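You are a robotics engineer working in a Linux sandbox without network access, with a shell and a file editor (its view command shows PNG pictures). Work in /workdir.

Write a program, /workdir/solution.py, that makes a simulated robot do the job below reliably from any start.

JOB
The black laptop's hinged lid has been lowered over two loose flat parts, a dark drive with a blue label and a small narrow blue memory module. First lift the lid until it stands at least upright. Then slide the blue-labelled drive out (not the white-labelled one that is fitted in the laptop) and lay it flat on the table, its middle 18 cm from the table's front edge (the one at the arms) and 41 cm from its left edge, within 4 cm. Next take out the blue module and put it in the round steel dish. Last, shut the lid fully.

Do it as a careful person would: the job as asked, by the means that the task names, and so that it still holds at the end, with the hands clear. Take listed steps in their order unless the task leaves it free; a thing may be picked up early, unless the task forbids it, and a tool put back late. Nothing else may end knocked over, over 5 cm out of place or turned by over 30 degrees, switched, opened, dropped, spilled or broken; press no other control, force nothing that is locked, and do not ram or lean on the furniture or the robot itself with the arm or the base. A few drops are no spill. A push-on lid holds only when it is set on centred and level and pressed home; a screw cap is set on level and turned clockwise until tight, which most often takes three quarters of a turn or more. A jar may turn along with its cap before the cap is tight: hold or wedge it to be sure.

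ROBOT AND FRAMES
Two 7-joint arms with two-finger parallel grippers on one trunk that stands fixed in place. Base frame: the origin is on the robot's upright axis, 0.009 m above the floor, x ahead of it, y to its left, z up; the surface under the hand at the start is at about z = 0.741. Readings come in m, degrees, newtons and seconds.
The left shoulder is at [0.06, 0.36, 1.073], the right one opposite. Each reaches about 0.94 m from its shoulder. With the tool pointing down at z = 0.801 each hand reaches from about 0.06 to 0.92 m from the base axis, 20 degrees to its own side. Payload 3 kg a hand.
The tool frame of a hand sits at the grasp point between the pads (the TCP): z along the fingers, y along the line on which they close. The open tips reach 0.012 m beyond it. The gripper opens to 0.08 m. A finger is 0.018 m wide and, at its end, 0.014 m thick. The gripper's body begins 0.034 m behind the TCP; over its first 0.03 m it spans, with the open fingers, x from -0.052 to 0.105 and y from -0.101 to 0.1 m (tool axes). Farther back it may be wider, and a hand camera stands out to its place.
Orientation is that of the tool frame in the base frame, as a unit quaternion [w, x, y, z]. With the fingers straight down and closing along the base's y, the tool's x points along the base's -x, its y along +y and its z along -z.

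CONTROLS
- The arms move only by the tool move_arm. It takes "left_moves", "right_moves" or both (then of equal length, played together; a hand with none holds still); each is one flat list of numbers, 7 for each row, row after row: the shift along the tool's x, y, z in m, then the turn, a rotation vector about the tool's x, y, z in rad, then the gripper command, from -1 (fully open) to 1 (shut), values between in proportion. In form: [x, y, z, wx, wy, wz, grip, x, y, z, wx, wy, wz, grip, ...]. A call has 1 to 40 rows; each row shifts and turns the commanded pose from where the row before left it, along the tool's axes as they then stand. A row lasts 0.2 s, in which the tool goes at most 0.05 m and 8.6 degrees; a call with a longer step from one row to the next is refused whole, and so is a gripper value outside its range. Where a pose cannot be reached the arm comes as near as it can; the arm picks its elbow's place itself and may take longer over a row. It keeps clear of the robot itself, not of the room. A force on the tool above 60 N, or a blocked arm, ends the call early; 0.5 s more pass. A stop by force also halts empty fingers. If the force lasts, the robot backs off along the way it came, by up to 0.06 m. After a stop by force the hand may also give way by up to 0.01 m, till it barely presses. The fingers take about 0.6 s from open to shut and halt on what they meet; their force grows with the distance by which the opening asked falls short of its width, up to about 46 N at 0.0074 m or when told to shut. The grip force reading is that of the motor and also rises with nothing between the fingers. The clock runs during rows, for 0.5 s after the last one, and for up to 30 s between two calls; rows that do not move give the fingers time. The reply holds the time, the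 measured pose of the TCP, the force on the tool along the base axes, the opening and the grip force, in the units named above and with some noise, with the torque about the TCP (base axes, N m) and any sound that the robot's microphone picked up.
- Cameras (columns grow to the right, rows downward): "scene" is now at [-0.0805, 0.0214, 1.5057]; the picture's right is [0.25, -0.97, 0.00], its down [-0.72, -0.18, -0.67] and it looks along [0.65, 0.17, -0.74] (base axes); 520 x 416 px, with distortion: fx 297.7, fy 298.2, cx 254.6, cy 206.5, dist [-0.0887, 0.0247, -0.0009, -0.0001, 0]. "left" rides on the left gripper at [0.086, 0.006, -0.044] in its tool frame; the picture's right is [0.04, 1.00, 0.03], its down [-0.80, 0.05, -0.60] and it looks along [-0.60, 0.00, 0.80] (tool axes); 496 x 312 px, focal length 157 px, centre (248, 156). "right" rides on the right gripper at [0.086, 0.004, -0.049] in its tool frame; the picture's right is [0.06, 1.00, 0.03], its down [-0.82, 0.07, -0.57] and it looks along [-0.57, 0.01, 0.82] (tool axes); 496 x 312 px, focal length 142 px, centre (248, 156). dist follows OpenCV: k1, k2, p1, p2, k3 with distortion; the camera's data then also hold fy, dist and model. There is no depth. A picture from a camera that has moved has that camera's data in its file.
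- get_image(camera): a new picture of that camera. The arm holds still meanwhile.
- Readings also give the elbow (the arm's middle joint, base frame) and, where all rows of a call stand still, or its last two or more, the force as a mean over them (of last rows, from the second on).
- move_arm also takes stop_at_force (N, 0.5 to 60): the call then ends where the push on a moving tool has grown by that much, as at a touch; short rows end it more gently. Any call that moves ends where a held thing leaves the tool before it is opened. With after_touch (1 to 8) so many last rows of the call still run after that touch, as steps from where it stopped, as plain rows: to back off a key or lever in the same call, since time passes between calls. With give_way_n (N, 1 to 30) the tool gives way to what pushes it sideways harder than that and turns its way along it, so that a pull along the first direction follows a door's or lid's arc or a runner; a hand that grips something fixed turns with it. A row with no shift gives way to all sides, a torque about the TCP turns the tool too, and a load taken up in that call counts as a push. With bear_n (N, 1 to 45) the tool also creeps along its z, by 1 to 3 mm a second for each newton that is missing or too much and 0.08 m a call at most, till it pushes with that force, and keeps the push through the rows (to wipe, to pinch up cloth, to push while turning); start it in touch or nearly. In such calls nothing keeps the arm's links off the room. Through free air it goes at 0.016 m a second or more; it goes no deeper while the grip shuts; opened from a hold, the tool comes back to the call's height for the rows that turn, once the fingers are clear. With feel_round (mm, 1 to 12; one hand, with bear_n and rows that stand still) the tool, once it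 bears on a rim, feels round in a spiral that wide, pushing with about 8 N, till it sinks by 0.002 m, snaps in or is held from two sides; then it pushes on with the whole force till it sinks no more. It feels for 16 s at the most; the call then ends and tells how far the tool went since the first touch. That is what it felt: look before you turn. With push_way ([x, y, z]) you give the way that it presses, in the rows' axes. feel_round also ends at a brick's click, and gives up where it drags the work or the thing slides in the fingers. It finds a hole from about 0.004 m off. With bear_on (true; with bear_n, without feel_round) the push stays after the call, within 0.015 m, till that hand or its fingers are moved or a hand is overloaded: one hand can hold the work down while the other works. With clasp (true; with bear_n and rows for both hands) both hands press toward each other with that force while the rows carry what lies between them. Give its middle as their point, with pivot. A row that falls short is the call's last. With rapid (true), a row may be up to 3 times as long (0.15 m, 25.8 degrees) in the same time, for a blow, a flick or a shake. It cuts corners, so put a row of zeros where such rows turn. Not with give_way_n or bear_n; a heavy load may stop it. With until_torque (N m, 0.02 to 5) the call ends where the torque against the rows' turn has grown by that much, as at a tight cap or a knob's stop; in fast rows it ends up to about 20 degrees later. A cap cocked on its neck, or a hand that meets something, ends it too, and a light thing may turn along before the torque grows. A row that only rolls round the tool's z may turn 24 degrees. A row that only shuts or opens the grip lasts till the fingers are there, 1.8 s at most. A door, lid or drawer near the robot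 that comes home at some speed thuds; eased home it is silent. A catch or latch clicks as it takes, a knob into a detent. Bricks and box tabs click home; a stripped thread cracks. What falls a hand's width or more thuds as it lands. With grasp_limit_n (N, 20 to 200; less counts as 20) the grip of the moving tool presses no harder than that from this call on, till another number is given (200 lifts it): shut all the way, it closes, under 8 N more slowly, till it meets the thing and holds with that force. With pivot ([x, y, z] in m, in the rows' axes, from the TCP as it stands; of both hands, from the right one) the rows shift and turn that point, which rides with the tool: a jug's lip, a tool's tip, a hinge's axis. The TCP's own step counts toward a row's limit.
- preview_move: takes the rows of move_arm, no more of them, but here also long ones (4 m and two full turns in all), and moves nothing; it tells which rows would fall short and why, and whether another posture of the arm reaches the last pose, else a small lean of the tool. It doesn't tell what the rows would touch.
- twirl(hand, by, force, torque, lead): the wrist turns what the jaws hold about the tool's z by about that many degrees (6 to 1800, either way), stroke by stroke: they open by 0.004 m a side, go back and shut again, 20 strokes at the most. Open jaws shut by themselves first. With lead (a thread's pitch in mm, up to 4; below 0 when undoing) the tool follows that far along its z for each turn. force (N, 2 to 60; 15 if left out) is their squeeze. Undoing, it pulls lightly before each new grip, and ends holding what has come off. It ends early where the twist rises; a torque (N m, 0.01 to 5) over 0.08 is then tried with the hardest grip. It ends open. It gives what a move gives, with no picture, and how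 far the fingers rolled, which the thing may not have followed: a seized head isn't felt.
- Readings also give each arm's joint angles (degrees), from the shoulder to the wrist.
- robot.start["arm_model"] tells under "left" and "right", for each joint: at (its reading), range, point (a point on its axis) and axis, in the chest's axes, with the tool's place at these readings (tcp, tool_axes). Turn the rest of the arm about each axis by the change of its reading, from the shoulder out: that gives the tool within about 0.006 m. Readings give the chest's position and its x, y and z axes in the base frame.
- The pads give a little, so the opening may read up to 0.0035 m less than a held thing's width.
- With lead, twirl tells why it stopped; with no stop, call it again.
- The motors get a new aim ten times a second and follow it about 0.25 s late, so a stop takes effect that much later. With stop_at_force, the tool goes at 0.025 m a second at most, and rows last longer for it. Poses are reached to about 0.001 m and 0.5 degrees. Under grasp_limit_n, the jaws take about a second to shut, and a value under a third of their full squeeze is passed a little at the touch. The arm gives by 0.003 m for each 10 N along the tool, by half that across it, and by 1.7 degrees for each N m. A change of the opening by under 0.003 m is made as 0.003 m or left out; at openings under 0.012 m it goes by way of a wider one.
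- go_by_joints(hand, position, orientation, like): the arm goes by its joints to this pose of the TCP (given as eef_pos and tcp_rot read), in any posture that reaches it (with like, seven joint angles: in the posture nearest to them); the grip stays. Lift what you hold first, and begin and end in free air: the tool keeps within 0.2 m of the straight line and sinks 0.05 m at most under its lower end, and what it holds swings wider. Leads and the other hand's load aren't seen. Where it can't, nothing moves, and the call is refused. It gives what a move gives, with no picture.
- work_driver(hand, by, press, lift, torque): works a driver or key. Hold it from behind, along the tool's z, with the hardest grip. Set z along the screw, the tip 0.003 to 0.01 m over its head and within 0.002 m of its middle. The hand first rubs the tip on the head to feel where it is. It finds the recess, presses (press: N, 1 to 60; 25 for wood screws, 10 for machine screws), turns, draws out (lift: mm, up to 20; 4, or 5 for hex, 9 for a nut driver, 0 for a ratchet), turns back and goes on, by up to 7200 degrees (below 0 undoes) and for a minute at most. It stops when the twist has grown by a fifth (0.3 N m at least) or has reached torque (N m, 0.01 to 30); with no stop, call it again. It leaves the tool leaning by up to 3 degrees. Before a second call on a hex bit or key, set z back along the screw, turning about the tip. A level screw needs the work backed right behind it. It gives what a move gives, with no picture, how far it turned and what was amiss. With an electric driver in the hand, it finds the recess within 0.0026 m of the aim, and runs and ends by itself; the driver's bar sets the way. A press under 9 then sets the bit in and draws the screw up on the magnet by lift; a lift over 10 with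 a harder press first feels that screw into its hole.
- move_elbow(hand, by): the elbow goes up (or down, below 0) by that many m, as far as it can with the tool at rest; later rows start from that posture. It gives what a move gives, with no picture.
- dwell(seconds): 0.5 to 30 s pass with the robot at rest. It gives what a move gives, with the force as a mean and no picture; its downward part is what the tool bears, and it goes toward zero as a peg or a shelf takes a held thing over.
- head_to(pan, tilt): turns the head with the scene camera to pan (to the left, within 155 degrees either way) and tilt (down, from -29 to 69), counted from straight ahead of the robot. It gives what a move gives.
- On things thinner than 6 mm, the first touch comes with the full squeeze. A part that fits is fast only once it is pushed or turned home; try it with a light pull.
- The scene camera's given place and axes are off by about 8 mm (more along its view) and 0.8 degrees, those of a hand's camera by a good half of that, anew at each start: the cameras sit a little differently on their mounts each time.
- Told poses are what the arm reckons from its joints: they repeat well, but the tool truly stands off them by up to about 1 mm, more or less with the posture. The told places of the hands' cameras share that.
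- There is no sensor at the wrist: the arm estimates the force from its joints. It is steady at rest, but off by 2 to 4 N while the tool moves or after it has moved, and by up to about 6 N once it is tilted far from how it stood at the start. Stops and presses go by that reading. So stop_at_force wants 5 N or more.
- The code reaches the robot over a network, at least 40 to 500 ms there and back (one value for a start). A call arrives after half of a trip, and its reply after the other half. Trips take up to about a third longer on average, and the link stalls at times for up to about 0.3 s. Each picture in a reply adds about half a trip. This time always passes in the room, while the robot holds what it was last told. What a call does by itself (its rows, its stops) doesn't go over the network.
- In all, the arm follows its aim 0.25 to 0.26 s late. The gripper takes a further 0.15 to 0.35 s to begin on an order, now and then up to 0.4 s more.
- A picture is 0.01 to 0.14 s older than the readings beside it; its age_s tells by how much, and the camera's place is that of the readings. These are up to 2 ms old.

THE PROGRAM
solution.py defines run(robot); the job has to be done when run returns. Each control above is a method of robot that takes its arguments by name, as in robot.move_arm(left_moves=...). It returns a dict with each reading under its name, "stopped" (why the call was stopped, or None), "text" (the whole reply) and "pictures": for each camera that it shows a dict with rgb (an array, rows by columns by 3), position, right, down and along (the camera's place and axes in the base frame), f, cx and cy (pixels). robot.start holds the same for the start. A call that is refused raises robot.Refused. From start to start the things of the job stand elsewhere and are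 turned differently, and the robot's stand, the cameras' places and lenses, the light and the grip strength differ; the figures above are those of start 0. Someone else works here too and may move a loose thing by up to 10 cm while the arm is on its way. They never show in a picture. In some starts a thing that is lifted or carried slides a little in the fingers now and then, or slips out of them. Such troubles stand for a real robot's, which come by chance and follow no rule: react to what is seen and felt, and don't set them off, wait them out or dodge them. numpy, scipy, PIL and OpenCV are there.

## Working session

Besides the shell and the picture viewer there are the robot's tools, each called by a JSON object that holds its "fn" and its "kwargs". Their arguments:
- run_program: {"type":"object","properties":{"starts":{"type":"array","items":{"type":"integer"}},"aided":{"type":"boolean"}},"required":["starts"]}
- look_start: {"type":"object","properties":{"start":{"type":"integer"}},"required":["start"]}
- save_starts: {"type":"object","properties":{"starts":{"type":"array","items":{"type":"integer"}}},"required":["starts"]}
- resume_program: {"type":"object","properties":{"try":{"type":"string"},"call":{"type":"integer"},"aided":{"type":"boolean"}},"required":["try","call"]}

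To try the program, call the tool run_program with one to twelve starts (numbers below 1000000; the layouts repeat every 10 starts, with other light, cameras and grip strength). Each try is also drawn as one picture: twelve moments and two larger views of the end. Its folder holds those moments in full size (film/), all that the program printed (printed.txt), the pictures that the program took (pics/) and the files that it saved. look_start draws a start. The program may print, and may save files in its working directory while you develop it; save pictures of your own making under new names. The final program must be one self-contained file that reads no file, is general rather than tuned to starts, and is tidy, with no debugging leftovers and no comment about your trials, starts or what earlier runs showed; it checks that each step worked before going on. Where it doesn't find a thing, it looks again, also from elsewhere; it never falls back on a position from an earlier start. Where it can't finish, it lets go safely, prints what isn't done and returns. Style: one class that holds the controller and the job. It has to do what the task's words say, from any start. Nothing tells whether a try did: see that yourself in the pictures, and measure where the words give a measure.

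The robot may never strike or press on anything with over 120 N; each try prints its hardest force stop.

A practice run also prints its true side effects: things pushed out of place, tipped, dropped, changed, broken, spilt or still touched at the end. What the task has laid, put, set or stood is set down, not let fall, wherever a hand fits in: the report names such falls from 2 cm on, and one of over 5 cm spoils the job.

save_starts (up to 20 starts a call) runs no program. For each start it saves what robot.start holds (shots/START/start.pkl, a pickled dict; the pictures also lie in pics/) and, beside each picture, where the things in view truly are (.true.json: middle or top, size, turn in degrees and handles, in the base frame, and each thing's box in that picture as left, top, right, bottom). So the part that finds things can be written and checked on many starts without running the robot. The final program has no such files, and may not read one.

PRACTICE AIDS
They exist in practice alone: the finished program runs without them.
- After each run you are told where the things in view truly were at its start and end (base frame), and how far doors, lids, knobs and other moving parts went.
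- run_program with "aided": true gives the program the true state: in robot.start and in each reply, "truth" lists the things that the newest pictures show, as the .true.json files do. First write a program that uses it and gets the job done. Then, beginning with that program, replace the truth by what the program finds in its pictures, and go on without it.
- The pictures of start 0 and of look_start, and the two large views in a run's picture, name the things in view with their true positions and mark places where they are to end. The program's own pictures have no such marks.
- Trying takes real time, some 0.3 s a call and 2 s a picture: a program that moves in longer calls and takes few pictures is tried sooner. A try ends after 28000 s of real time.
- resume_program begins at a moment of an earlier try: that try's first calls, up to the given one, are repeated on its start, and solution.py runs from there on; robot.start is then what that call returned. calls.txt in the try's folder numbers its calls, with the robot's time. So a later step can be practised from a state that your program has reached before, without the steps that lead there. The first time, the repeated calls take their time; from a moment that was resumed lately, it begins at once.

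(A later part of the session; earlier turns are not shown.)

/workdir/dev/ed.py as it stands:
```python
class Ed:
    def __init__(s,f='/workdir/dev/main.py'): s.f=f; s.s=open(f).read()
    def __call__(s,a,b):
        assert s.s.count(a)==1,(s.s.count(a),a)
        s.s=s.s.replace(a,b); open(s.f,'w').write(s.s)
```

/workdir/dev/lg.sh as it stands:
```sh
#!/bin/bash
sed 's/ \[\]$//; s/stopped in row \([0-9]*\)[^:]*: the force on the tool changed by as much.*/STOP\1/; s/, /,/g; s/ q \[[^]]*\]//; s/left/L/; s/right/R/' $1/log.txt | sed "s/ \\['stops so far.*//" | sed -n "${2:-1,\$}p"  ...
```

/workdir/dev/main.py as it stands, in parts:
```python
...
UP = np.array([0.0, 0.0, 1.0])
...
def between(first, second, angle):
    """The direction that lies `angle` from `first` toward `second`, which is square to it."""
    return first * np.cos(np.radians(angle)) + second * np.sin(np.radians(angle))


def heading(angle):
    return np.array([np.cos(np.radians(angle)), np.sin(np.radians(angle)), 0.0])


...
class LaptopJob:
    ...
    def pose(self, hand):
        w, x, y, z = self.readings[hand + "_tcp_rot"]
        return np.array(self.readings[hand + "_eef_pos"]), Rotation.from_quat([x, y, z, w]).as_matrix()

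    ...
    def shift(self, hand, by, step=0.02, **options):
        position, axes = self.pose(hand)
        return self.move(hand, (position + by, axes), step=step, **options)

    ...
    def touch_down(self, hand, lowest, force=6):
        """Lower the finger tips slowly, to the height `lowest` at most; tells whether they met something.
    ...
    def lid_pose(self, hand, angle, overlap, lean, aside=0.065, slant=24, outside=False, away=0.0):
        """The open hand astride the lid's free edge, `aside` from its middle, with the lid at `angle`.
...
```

{"fn": "run_program", "kwargs": {"starts": [33,19], "aided": true}}

```text
start 33: the program ran to its end; ended at 334 s after 225 calls; force stops 1, the hardest at 61 N; side effects: none; picture: runs/016_start33/film.png
truly, at the start (base frame, m): laptop screen lid middle [0.778, 0.003, 0.794], turned to 15.0 degrees (shut 0.0, open 130.0); solid state drive middle [0.714, -0.069, 0.762], turned 38.0 degrees; table front strip top [0.4, -0.374, 0.748], turned -93.0 degrees; steel screw dish middle [0.456, 0.103, 0.759], turned -63.0 degrees; tweezer leaf middle [0.626, -0.222, 0.753], turned to -0.0 degrees (shut 0.0, open 3.0); steel tweezers middle [0.626, -0.217, 0.749], turned 88.0 degrees; yellow-capped precision screwdriver middle [0.72, -0.291, 0.753], turned 27.0 degrees; long black and orange screwdriver middle [0.813, -0.192, 0.756], turned -1.0 degrees; thick black screwdriver middle [0.807, -0.209, 0.758], turned 3.0 degrees; right laptop speaker middle [0.674, -0.029, 0.755], turned -106.0 degrees; slim pink screwdriver middle [0.767, -0.24, 0.752], turned -178.0 degrees
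truly, at the end (base frame, m): laptop screen lid middle [0.765, 0.01, 0.769], turned to -0.0 degrees (shut 0.0, open 130.0); solid state drive middle [0.472, -0.078, 0.751], turned 102.0 degrees; table front strip top [0.4, -0.374, 0.748], turned -93.0 degrees; blue memory module middle [0.452, 0.101, 0.753], turned -178.0 degrees; steel screw dish middle [0.457, 0.102, 0.759], turned -62.0 degrees; old laptop keyboard middle [0.609, -0.575, 0.751], turned -147.0 degrees; tweezer leaf middle [0.626, -0.222, 0.753], turned to -0.0 degrees (shut 0.0, open 3.0); steel tweezers middle [0.626, -0.217, 0.749], turned 88.0 degrees; laptop top case middle [0.613, -0.581, 0.752], turned -147.0 degrees; silver foil tape middle [0.609, -0.614, 0.754], turned to -0.0 degrees (shut 0.0, open 150.0); clear purple screwdriver middle [0.68, 0.202, 0.753], turned 19.0 degrees; yellow-capped precision screwdriver middle [0.72, -0.291, 0.753], turned 27.0 degrees
truly, parts that move: laptop screen lid turns from 0 (shut) to 130 (open) degrees: 15 at the start, -0 to 93.7 on the way, -0 at the end; tweezer leaf turns from 0 (shut) to 3 (open) degrees: -0 at the start, -0 to -0 on the way, -0 at the end; silver foil tape turns from 0 (shut) to 150 (open) degrees: -0 at the start, -0 to -0 on the way, -0 at the end
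Done: the drive lies on the table, the module is in the dish and the lid is shut.

start 19: the program ran to its end; ended at 258 s after 172 calls; force stops 0; side effects: none; picture: runs/016_start19/film.png
truly, at the start (base frame, m): laptop screen lid middle [0.799, -0.05, 0.788], turned to 15.0 degrees (shut 0.0, open 130.0); solid state drive middle [0.774, -0.126, 0.757], turned -129.0 degrees; table front strip top [0.403, -0.416, 0.743], turned -97.0 degrees; steel screw dish middle [0.502, 0.139, 0.754], turned 114.0 degrees; tweezer leaf middle [0.665, -0.311, 0.748], turned to -0.0 degrees (shut 0.0, open 3.0); steel tweezers middle [0.669, -0.308, 0.743], turned 40.0 degrees; yellow-capped precision screwdriver middle [0.751, -0.334, 0.748], turned -1.0 degrees; clear purple screwdriver middle [0.67, 0.14, 0.748], turned 37.0 degrees; right laptop speaker middle [0.719, -0.124, 0.749], turned -81.0 degrees; long black and orange screwdriver middle [0.826, -0.262, 0.751], turned -5.0 degrees; thick black screwdriver middle [0.82, -0.279, 0.752], turned -1.0 degrees
truly, at the end (base frame, m): laptop screen lid middle [0.791, -0.049, 0.763], turned to -0.0 degrees (shut 0.0, open 130.0); solid state drive middle [0.49, -0.127, 0.746], turned -93.0 degrees; table front strip top [0.403, -0.416, 0.743], turned -97.0 degrees; blue memory module middle [0.498, 0.142, 0.748], turned 134.0 degrees; steel screw dish middle [0.502, 0.139, 0.754], turned 114.0 degrees; tweezer leaf middle [0.665, -0.311, 0.748], turned to -0.0 degrees (shut 0.0, open 3.0); keyboard ribbon end middle [0.666, -0.552, 0.764], turned to -0.0 degrees (shut 0.0, open 80.0); keyboard ribbon fold middle [0.656, -0.563, 0.759], turned to -1.6 degrees (shut 0.0, open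 80.0); old laptop keyboard middle [0.598, -0.621, 0.746], turned -53.0 degrees; laptop top case middle [0.603, -0.616, 0.747], turned -53.0 degrees; silver foil tape middle [0.637, -0.619, 0.749], turned to -0.0 degrees (shut 0.0, open 150.0)
truly, parts that move: laptop screen lid turns from 0 (shut) to 130 (open) degrees: 15 at the start, -0 to 96.3 on the way, -0 at the end; tweezer leaf turns from 0 (shut) to 3 (open) degrees: -0 at the start, -0 to -0 on the way, -0 at the end; keyboard ribbon end turns from 0 (shut) to 80 (open) degrees: -0 at the start, -0 to -0 on the way, -0 at the end; keyboard ribbon fold turns from 0 (shut) to 80 (open) degrees: -1.6 at the start, -1.6 to -1.6 on the way, -1.6 at the end; silver foil tape turns from 0 (shut) to 150 (open) degrees: -0 at the start, -0 to -0 on the way, -0 at the end
Done: the drive lies on the table, the module is in the dish and the lid is shut.
```

```bash
cd /workdir && python dev/sm.py runs/016_*; dev/lg.sh runs/016_start33 '1,$' 170 | grep -v '^see\|^lean\|^pick\|^carry' | grep -v '^ t.*w0.0[0-9]* *\(stop_at_force\)\? *\(TOUCH\)\? *$' | sed 's/  */ /g'
```

```text
19: Il15 pin11.7 sw8N sw2N Il96 pkr11.1 SLIP pkr13.8 ok lean5 pkl8.6 ok Il96 pin5.5 sw8N shut Il-0
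33: Ir15 pin12.7 sw7N sw8N Ir93 pin12.4 sw5N Ir93 pin13.3 sw6N Ir93 pkr11.2 ok lean5 pkl9.1 ok Ir93 pin5.9 sw6N !t314.5 the force on the tool shut Ir0(sh0.58 p21)
survey 0.7483 [ 0.4722 -0.077 0.7483] [0.4565 0.1024 0.7703] [0.4,-0.374,0.748]
inspect p4 R [ 0.8666 -0.0234 -16.1847 15.2584] err [-0.4 -0.4 0.1 0.3] share 0.93
confirm p5 True err [-0.3 -0.9 -0.1 0.3] share 0.51
 t50.7 l p[0.6785 0.0331 0.773 ] tip12.7 F[-0.5,3.4,48.1] w0.0796 bear_n bear_on 
Sl [ 0.867 -0.023 -16.26 14.8 ] tilt 0 pivz 0.765 l[-0.5,3.4,48.1]=48 tip12.7 d197 r[-0.7,0.2,2.0]=2 tip258.8 d173
pin L True tip12.7 [-0.5,3.4,48.1] 0.0796
Sr [ 0.867 -0.023 -16.26 14.6 ] tilt 0 pivz 0.765 l[0.4,2.7,45.8]=46 tip12.7 d197 r[-1.1,0.4,2.4]=3 tip99.3 d197
Sr [ 0.867 -0.023 -16.26 14.4 ] tilt 0 pivz 0.765 l[0.0,2.7,45.7]=46 tip12.7 d197 r[-1.1,-0.4,1.6]=2 tip63.1 d158
Sr [ 0.87 -0.021 -15.005 17.1 ] tilt 1 pivz 0.767 l[3.7,1.3,46.7]=47 tip14.3 d194 r[-5.7,0.5,-35.0]=35 tip90.5 d149
Sr [ 0.872 -0.019 -14.452 28.3 ] tilt 1 pivz 0.769 l[7.9,-1.6,46.9]=48 tip16.5 d192 r[-8.6,2.6,-37.1]=38 tip128.3 d131
Sr [ 0.876 -0.017 -13.339 38.6 ] tilt 2 pivz 0.77 l[13.5,-5.0,45.0]=47 tip18.3 d189 r[-10.0,6.8,-37.3]=39 tip159.9 d106
Sr [ 0.877 -0.016 -12.779 44.3 ] tilt 2 pivz 0.77 l[16.4,-9.9,42.2]=46 tip18.4 d188 r[-16.8,9.7,-37.8]=42 tip173.4 d91
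Sr [ 0.875 -0.016 -13.339 44.3 ] tilt 0 pivz 0.765 l[13.6,-5.8,39.9]=43 tip12.6 d190 r[-9.9,-0.4,-23.0]=25 tip165.0 d94
Sr [ 0.875 -0.016 -13.339 44.3 ] tilt 0 pivz 0.765 l[14.3,-6.1,40.5]=43 tip12.5 d190 r[-2.7,1.3,-5.9]=7 tip164.9 d94
swing_lid R True tip164.9 [-2.7,1.3,-5.9] 0.0801
Sr [ 0.874 -0.016 -13.339 44.3 ] tilt 0 pivz 0.765 l[14.2,-6.1,41.9]=45 tip12.3 d191 r[-1.0,0.1,2.7]=3 tip165.3 d116
Sr [ 0.879 -0.013 -12.653 48. ] tilt 0 pivz 0.765 l[22.2,-8.0,39.9]=46 tip12.5 d186 r[-30.3,5.0,-22.6]=38 tip183.0 d92
Sr [ 0.881 -0.012 -12.095 66.7 ] tilt 0 pivz 0.765 l[27.8,-14.0,37.7]=49 tip12.7 d185 r[-41.1,12.4,0.8]=43 tip216.3 d40
Sr [ 0.882 -0.012 -12.095 84.4 ] tilt 0 pivz 0.765 l[28.9,-13.7,37.5]=49 tip12.7 d184 r[-38.7,19.2,18.0]=47 tip231.1 d-14
Sr [ 0.882 -0.012 -12.095 93.2 ] tilt 0 pivz 0.765 l[28.3,-13.3,38.0]=49 tip12.6 d184 r[-42.2,9.2,1.3]=43 tip220.2 d-43
Sr [ 0.881 -0.012 -12.095 93.2 ] tilt 0 pivz 0.765 l[25.6,-12.7,39.4]=49 tip12.6 d185 r[-6.8,1.0,3.3]=8 tip222.4 d-40
swing_lid R True tip222.4 [-6.8,1.0,3.3] 0.0801
Sr [ 0.877 -0.013 -12.653 93.3 ] tilt 0 pivz 0.765 l[18.7,-5.5,43.8]=48 tip12.2 d189 r[-1.4,-0.2,2.9]=3 tip239.4 d2
Sr [ 0.877 -0.013 -12.653 93.3 ] tilt 0 pivz 0.765 l[17.0,-5.0,44.7]=48 tip12.2 d189 r[0.7,0.4,1.8]=2 tip258.2 d182
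 t85.2 l p[0.6816 0.0317 0.7755] tip15.2 F[4.7,-0.1,5.2] w0.0797 bear_n 
inspect p6 R [ 0.8691 -0.0153 -13.7497 92.6087] err [-1.9 -1.3 -0.4 -0.7] share 0.86
confirm p7 True err [-0.2 1.7 0. -0.7] share 0.67
 t110.8 l p[0.6797 0.0298 0.7727] tip12.4 F[0.9,-0.9,45.4] w0.0801 bear_n bear_on 
Sl [ 0.871 -0.014 -13.339 93.3 ] tilt 0 pivz 0.765 l[0.9,-0.9,45.4]=45 tip12.4 d196 r[-0.5,-0.1,2.9]=3 tip259.9 d197
pin L True tip12.4 [0.9,-0.9,45.4] 0.0801
Sr [ 0.871 -0.014 -13.339 93.3 ] tilt 0 pivz 0.765 l[0.9,-1.8,45.0]=45 tip12.4 d196 r[-0.7,-0.5,3.4]=4 tip255.9 d36
Sr [ 0.871 -0.014 -13.339 93.3 ] tilt 0 pivz 0.765 l[0.8,-0.7,45.5]=46 tip12.4 d196 r[-1.2,-0.6,3.4]=4 tip221.9 d-9
Sr [ 0.871 -0.014 -13.339 93.3 ] tilt 0 pivz 0.765 l[0.4,-0.5,45.8]=46 tip12.4 d196 r[-0.3,-0.8,3.2]=3 tip223.5 d-19
Sr [ 0.871 -0.014 -13.339 93.4 ] tilt 0 pivz 0.765 l[1.9,-1.7,44.0]=44 tip12.4 d196 r[-22.8,5.1,5.0]=24 tip222.7 d-24
Sr [ 0.876 -0.013 -12.653 93.4 ] tilt 0 pivz 0.765 l[9.8,-8.1,43.6]=45 tip12.5 d191 r[-31.0,7.8,7.3]=33 tip222.7 d-30
Sr [ 0.876 -0.013 -12.653 93.4 ] tilt 0 pivz 0.765 l[8.4,-7.3,44.7]=46 tip12.5 d191 r[-3.8,0.6,2.7]=5 tip224.0 d-29
swing_lid R True tip224.0 [-3.8,0.6,2.7] 0.0801
Sr [ 0.876 -0.013 -12.653 93.4 ] tilt 0 pivz 0.765 l[8.0,-6.4,44.7]=46 tip12.5 d191 r[-1.6,0.0,3.4]=4 tip240.2 d14
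Sr [ 0.876 -0.013 -12.653 93.4 ] tilt 0 pivz 0.765 l[7.6,-5.9,44.9]=46 tip12.5 d191 r[0.5,0.1,2.1]=2 tip259.4 d181
 t128.0 l p[0.6827 0.0297 0.7754] tip15.1 F[2.4,-2.9,4.6] w0.0801 bear_n 
inspect p8 R [ 0.8729 -0.0144 -13.1275 92.5039] err [-1.1 -1.4 0.2 -1. ] share 0.81
confirm p9 True err [-0.3 1.6 0.3 -1. ] share 0.68
 t153.6 l p[0.6829 0.0333 0.7736] tip13.3 F[0.5,0.7,44.7] w0.0796 bear_n bear_on 
Sl [ 0.874 -0.013 -13.339 93.5 ] tilt 0 pivz 0.765 l[0.5,0.7,44.7]=45 tip13.3 d196 r[-0.9,-0.3,2.3]=2 tip259.5 d185
pin L True tip13.3 [0.5,0.7,44.7] 0.0796
Sr [ 0.874 -0.013 -13.339 93.5 ] tilt 0 pivz 0.765 l[0.5,0.0,46.1]=46 tip13.2 d196 r[-1.0,-0.8,2.7]=3 tip255.8 d37
Sr [ 0.874 -0.013 -12.779 93.5 ] tilt 0 pivz 0.765 l[-0.4,0.8,47.2]=47 tip13.2 d196 r[-0.2,1.5,2.8]=3 tip222.5 d-10
Sr [ 0.874 -0.013 -12.779 93.5 ] tilt 0 pivz 0.765 l[-0.2,0.9,46.8]=47 tip13.2 d196 r[-0.2,0.3,2.2]=2 tip223.0 d-18
Sr [ 0.875 -0.013 -12.779 93.6 ] tilt 0 pivz 0.765 l[1.1,0.2,45.8]=46 tip13.3 d196 r[-17.7,3.7,3.9]=18 tip222.7 d-25
Sr [ 0.878 -0.013 -12.095 93.6 ] tilt 0 pivz 0.765 l[6.7,-3.1,44.2]=45 tip13.1 d193 r[-28.0,6.2,5.9]=29 tip222.3 d-30
Sr [ 0.878 -0.013 -12.095 93.6 ] tilt 0 pivz 0.765 l[6.4,-2.8,44.7]=45 tip13.0 d193 r[-5.0,1.1,3.1]=6 tip223.9 d-28
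swing_lid R True tip223.9 [-5.0,1.1,3.1] 0.0801
Sr [ 0.878 -0.013 -12.095 93.6 ] tilt 0 pivz 0.765 l[5.5,-2.9,46.0]=46 tip13.0 d193 r[-0.1,-0.3,2.6]=3 tip240.6 d14
Sr [ 0.878 -0.013 -12.095 93.6 ] tilt 0 pivz 0.765 l[5.2,-1.6,45.9]=46 tip12.9 d193 r[-0.1,-0.1,2.5]=3 tip257.6 d181
 t170.8 l p[0.6853 0.0312 0.7753] tip15.0 F[4.5,-1.0,4.1] w0.0801 bear_n 
inspect p10 R [ 0.8753 -0.0135 -12.5592 92.8375] err [-1.7 -0.5 0.1 -0.8] share 0.8
 t194.5 r p[ 0.728 -0.0684 0.7715] tip11.2 F[0.2,-1.3,1.4] w0.0689 grasp_limit_n 
 t232.5 l p[0.8052 0.0743 0.7694] tip9.1 F[-0.5,0.2,2.9] w0.0213 grasp_limit_n 
inspect p19 R [ 0.8757 -0.015 -12.7243 92.8717] err [-1.3 -3. -0.1 -0.8] share 0.8
confirm p20 True err [-0.3 -0.1 0.3 -0.8] share 0.7
 t273.8 l p[0.7134 0.0242 0.7662] tip5.9 F[0.4,4.2,46.2] w0.0148 bear_n bear_on 
Sl [ 0.877 -0.013 -12.653 93.7 ] tilt 0 pivz 0.765 l[0.4,4.2,46.2]=46 tip5.9 d167 r[0.4,-0.5,1.9]=2 tip258.2 d183
pin L True tip5.9 [0.4,4.2,46.2] 0.0148
Sr [ 0.877 -0.013 -12.653 93.7 ] tilt 0 pivz 0.765 l[0.2,5.3,46.3]=47 tip5.9 d167 r[0.2,-1.5,1.1]=2 tip202.7 d15
Sr [ 0.877 -0.013 -12.653 93.7 ] tilt 0 pivz 0.765 l[0.2,5.0,46.2]=46 tip5.9 d167 r[-0.8,-0.5,2.9]=3 tip168.7 d-13
Sr [ 0.873 -0.015 -13.339 93.7 ] tilt 2 pivz 0.773 l[-7.2,7.5,48.8]=50 tip7.1 d170 r[27.4,-4.0,15.3]=32 tip179.5 d22
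Sr [ 0.868 -0.019 -14.452 85.5 ] tilt 3 pivz 0.774 l[-14.8,8.7,50.2]=53 tip7.3 d173 r[34.6,-10.2,29.3]=46 tip180.0 d56
Sr [ 0.869 -0.02 -15.005 71.6 ] tilt 0 pivz 0.766 l[-15.8,8.4,48.1]=51 tip6.1 d174 r[29.7,-10.5,26.6]=41 tip168.2 d98
Sr [ 0.868 -0.02 -15.005 61.7 ] tilt 0 pivz 0.765 l[-15.8,8.1,47.6]=51 tip5.9 d174 r[29.1,-11.3,31.2]=44 tip162.0 d132
Sr [ 0.868 -0.02 -15.005 52.9 ] tilt 0 pivz 0.765 l[-15.9,7.9,47.3]=51 tip5.9 d174 r[26.0,-9.7,34.9]=45 tip148.1 d155
Sr [ 0.868 -0.02 -15.005 52.9 ] tilt 0 pivz 0.765 l[-15.1,7.7,48.6]=51 tip6.0 d174 r[3.5,-4.8,11.5]=13 tip148.6 d154
Sr [ 0.868 -0.02 -15.005 52.9 ] tilt 0 pivz 0.765 l[-14.6,7.4,48.0]=51 tip6.0 d174 r[3.0,-1.0,5.1]=6 tip148.9 d154
swing_lid R True tip148.9 [3.0,-1.0,5.1] 0.0801
 t292.0 l p[0.711 0.0227 0.7668] tip6.5 F[-6.1,-0.3,7.1] w0.0156 bear_n 
Sr [ 0.855 -0.02 -17.526 15.3 ] tilt 0 pivz 0.765 l[-0.6,0.3,-0.6]=1 tip319.1 d536 r[-16.7,-11.0,51.2]=55 tip59.0 d219
 t314.5 r p[ 0.6469 -0.0281 0.7769] tip16.6 F[0.2,-2.0,4.1] w0.0797 stop_at_force stopped in row 39 (R hand): the force on the tool passed its limit at 61 N (the reading
lower_lid R True tip96.2 [0.8,-0.7,0.6] 0.0799
inspect p21 R [ 0.8565 -0.0199 -16.9185 0.3832] err [-1.5 -0.9 -0.1 0.4] share 0.58
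```

```bash
cd /workdir && cat > /tmp/e.py <<'E'
import sys; sys.path.insert(0,'/workdir/dev')
from ed import Ed
e=Ed()
e('48, 90, 96','48, 90, 100')
e('''    def tip_height(self, hand):''','''    def force(self, hand):
        return np.array(self.readings[hand + "_ft_force"])

    def tip_height(self, hand):''')
e('''if self.readings[hand + "_ft_force"][2] > 15''','if self.force(hand)[2] > 15')
e('''            force = np.array(self.readings[hand + "_ft_force"])
            if np.linalg.norm(force) > 9:
                self.shift(hand, 0.0004 * force, step=0.008)
''','''            if np.linalg.norm(self.force(hand)) > 9:
                self.shift(hand, 0.0004 * self.force(hand), step=0.008)
''')
e('''        lag = pose_at(end)[0] - self.pose(hand)[0] + self.pose(pinning)[0] - pinned_at
        way = between(UP, heading(self.laptop[2]), end)
        self.shift(hand, (lag @ way) * way, step=0.008)
''','''        way = between(UP, heading(self.laptop[2]), end)
        for _ in range(3):
            lag = (pose_at(end)[0] - self.pose(hand)[0] + self.pose(pinning)[0] - pinned_at) @ way
            if abs(lag) < 0.004 or self.shift(hand, np.clip(lag, -0.03, 0.03) * way, step=0.008):
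                break
''')
e('''            overlap = np.interp(angle, [65, 100], [0.018, 0.013])
''','')
e('self.lid_pose(near, angle, overlap, lean, 0.07, slant','self.lid_pose(near, angle, 0.013, lean, 0.07, slant')
e('''        for force in (15, 28, 40):
            self.touch_down(near, shut_height - 0.03, force)
''','''        for more in (15, 30, 50):
            self.touch_down(near, shut_height - 0.03, np.clip(52 - np.linalg.norm(self.force(near)), 5, more))
''')
E
python /tmp/e.py
cat dev/main.py dev/hook.py > solution.py; python -c "import solution"; dev/lg.sh runs/016_start19 '1,$' 170 | grep '^S' | sed 's/  */ /g' | awk 'NR%2==0'
```

```text
Sl [ 0.891 -0.035 9.181 14.5 ] tilt 0 pivz 0.76 l[-0.6,0.8,-1.9]=2 tip99.5 d197 r[4.2,-2.1,45.3]=46 tip11.6 d195
Sl [ 0.891 -0.035 9.181 20.2 ] tilt 0 pivz 0.76 l[-7.2,-1.0,-22.0]=23 tip96.7 d150 r[4.0,-2.1,45.5]=46 tip11.6 d195
Sl [ 0.891 -0.035 9.181 44.9 ] tilt 0 pivz 0.76 l[-11.1,2.8,-23.1]=26 tip166.1 d104 r[3.8,-1.8,46.2]=46 tip11.6 d194
Sl [ 0.892 -0.036 8.616 47. ] tilt 0 pivz 0.76 l[-2.9,0.0,-7.2]=8 tip171.4 d99 r[6.8,0.6,43.7]=44 tip11.6 d193
Sl [ 0.892 -0.036 8.616 54. ] tilt 0 pivz 0.76 l[-22.1,1.7,-13.6]=26 tip190.1 d86 r[6.7,0.3,43.6]=44 tip11.6 d193
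Sl [ 0.893 -0.036 8.616 93.4 ] tilt 0 pivz 0.76 l[-23.0,-0.4,1.8]=23 tip224.7 d-26 r[8.5,1.0,41.8]=43 tip11.6 d193
Sl [ 0.893 -0.036 8.616 96. ] tilt 0 pivz 0.76 l[-2.0,-0.2,-0.4]=2 tip221.9 d-32 r[8.0,0.6,42.4]=43 tip11.3 d193
Sl [ 0.893 -0.036 8.616 96.1 ] tilt 0 pivz 0.76 l[-0.9,-0.2,0.1]=1 tip258.1 d180 r[6.1,-1.2,43.3]=44 tip11.3 d193
Sl [ 0.893 -0.036 8.616 96.2 ] tilt 0 pivz 0.76 l[-1.0,0.6,-1.0]=2 tip199.1 d3 r[-2.8,-6.4,46.7]=47 tip5.5 d167
Sl [ 0.892 -0.036 8.616 92.6 ] tilt 1 pivz 0.763 l[20.3,-1.7,6.8]=21 tip174.4 d15 r[-3.6,-6.4,48.2]=49 tip5.9 d167
Sl [ 0.892 -0.035 9.181 66.9 ] tilt 0 pivz 0.76 l[12.8,2.1,11.4]=17 tip161.2 d101 r[-3.3,-5.2,46.9]=47 tip5.4 d168
Sl [ 0.891 -0.034 9.181 51.9 ] tilt 0 pivz 0.76 l[13.6,3.4,14.3]=20 tip146.5 d147 r[-3.9,-4.9,46.5]=47 tip5.3 d168
Sl [ 0.886 -0.031 10.408 8.3 ] tilt 0 pivz 0.76 l[-6.3,6.2,23.1]=25 tip44.0 d218 r[-1.0,0.0,0.6]=1 tip318.3 d522
```

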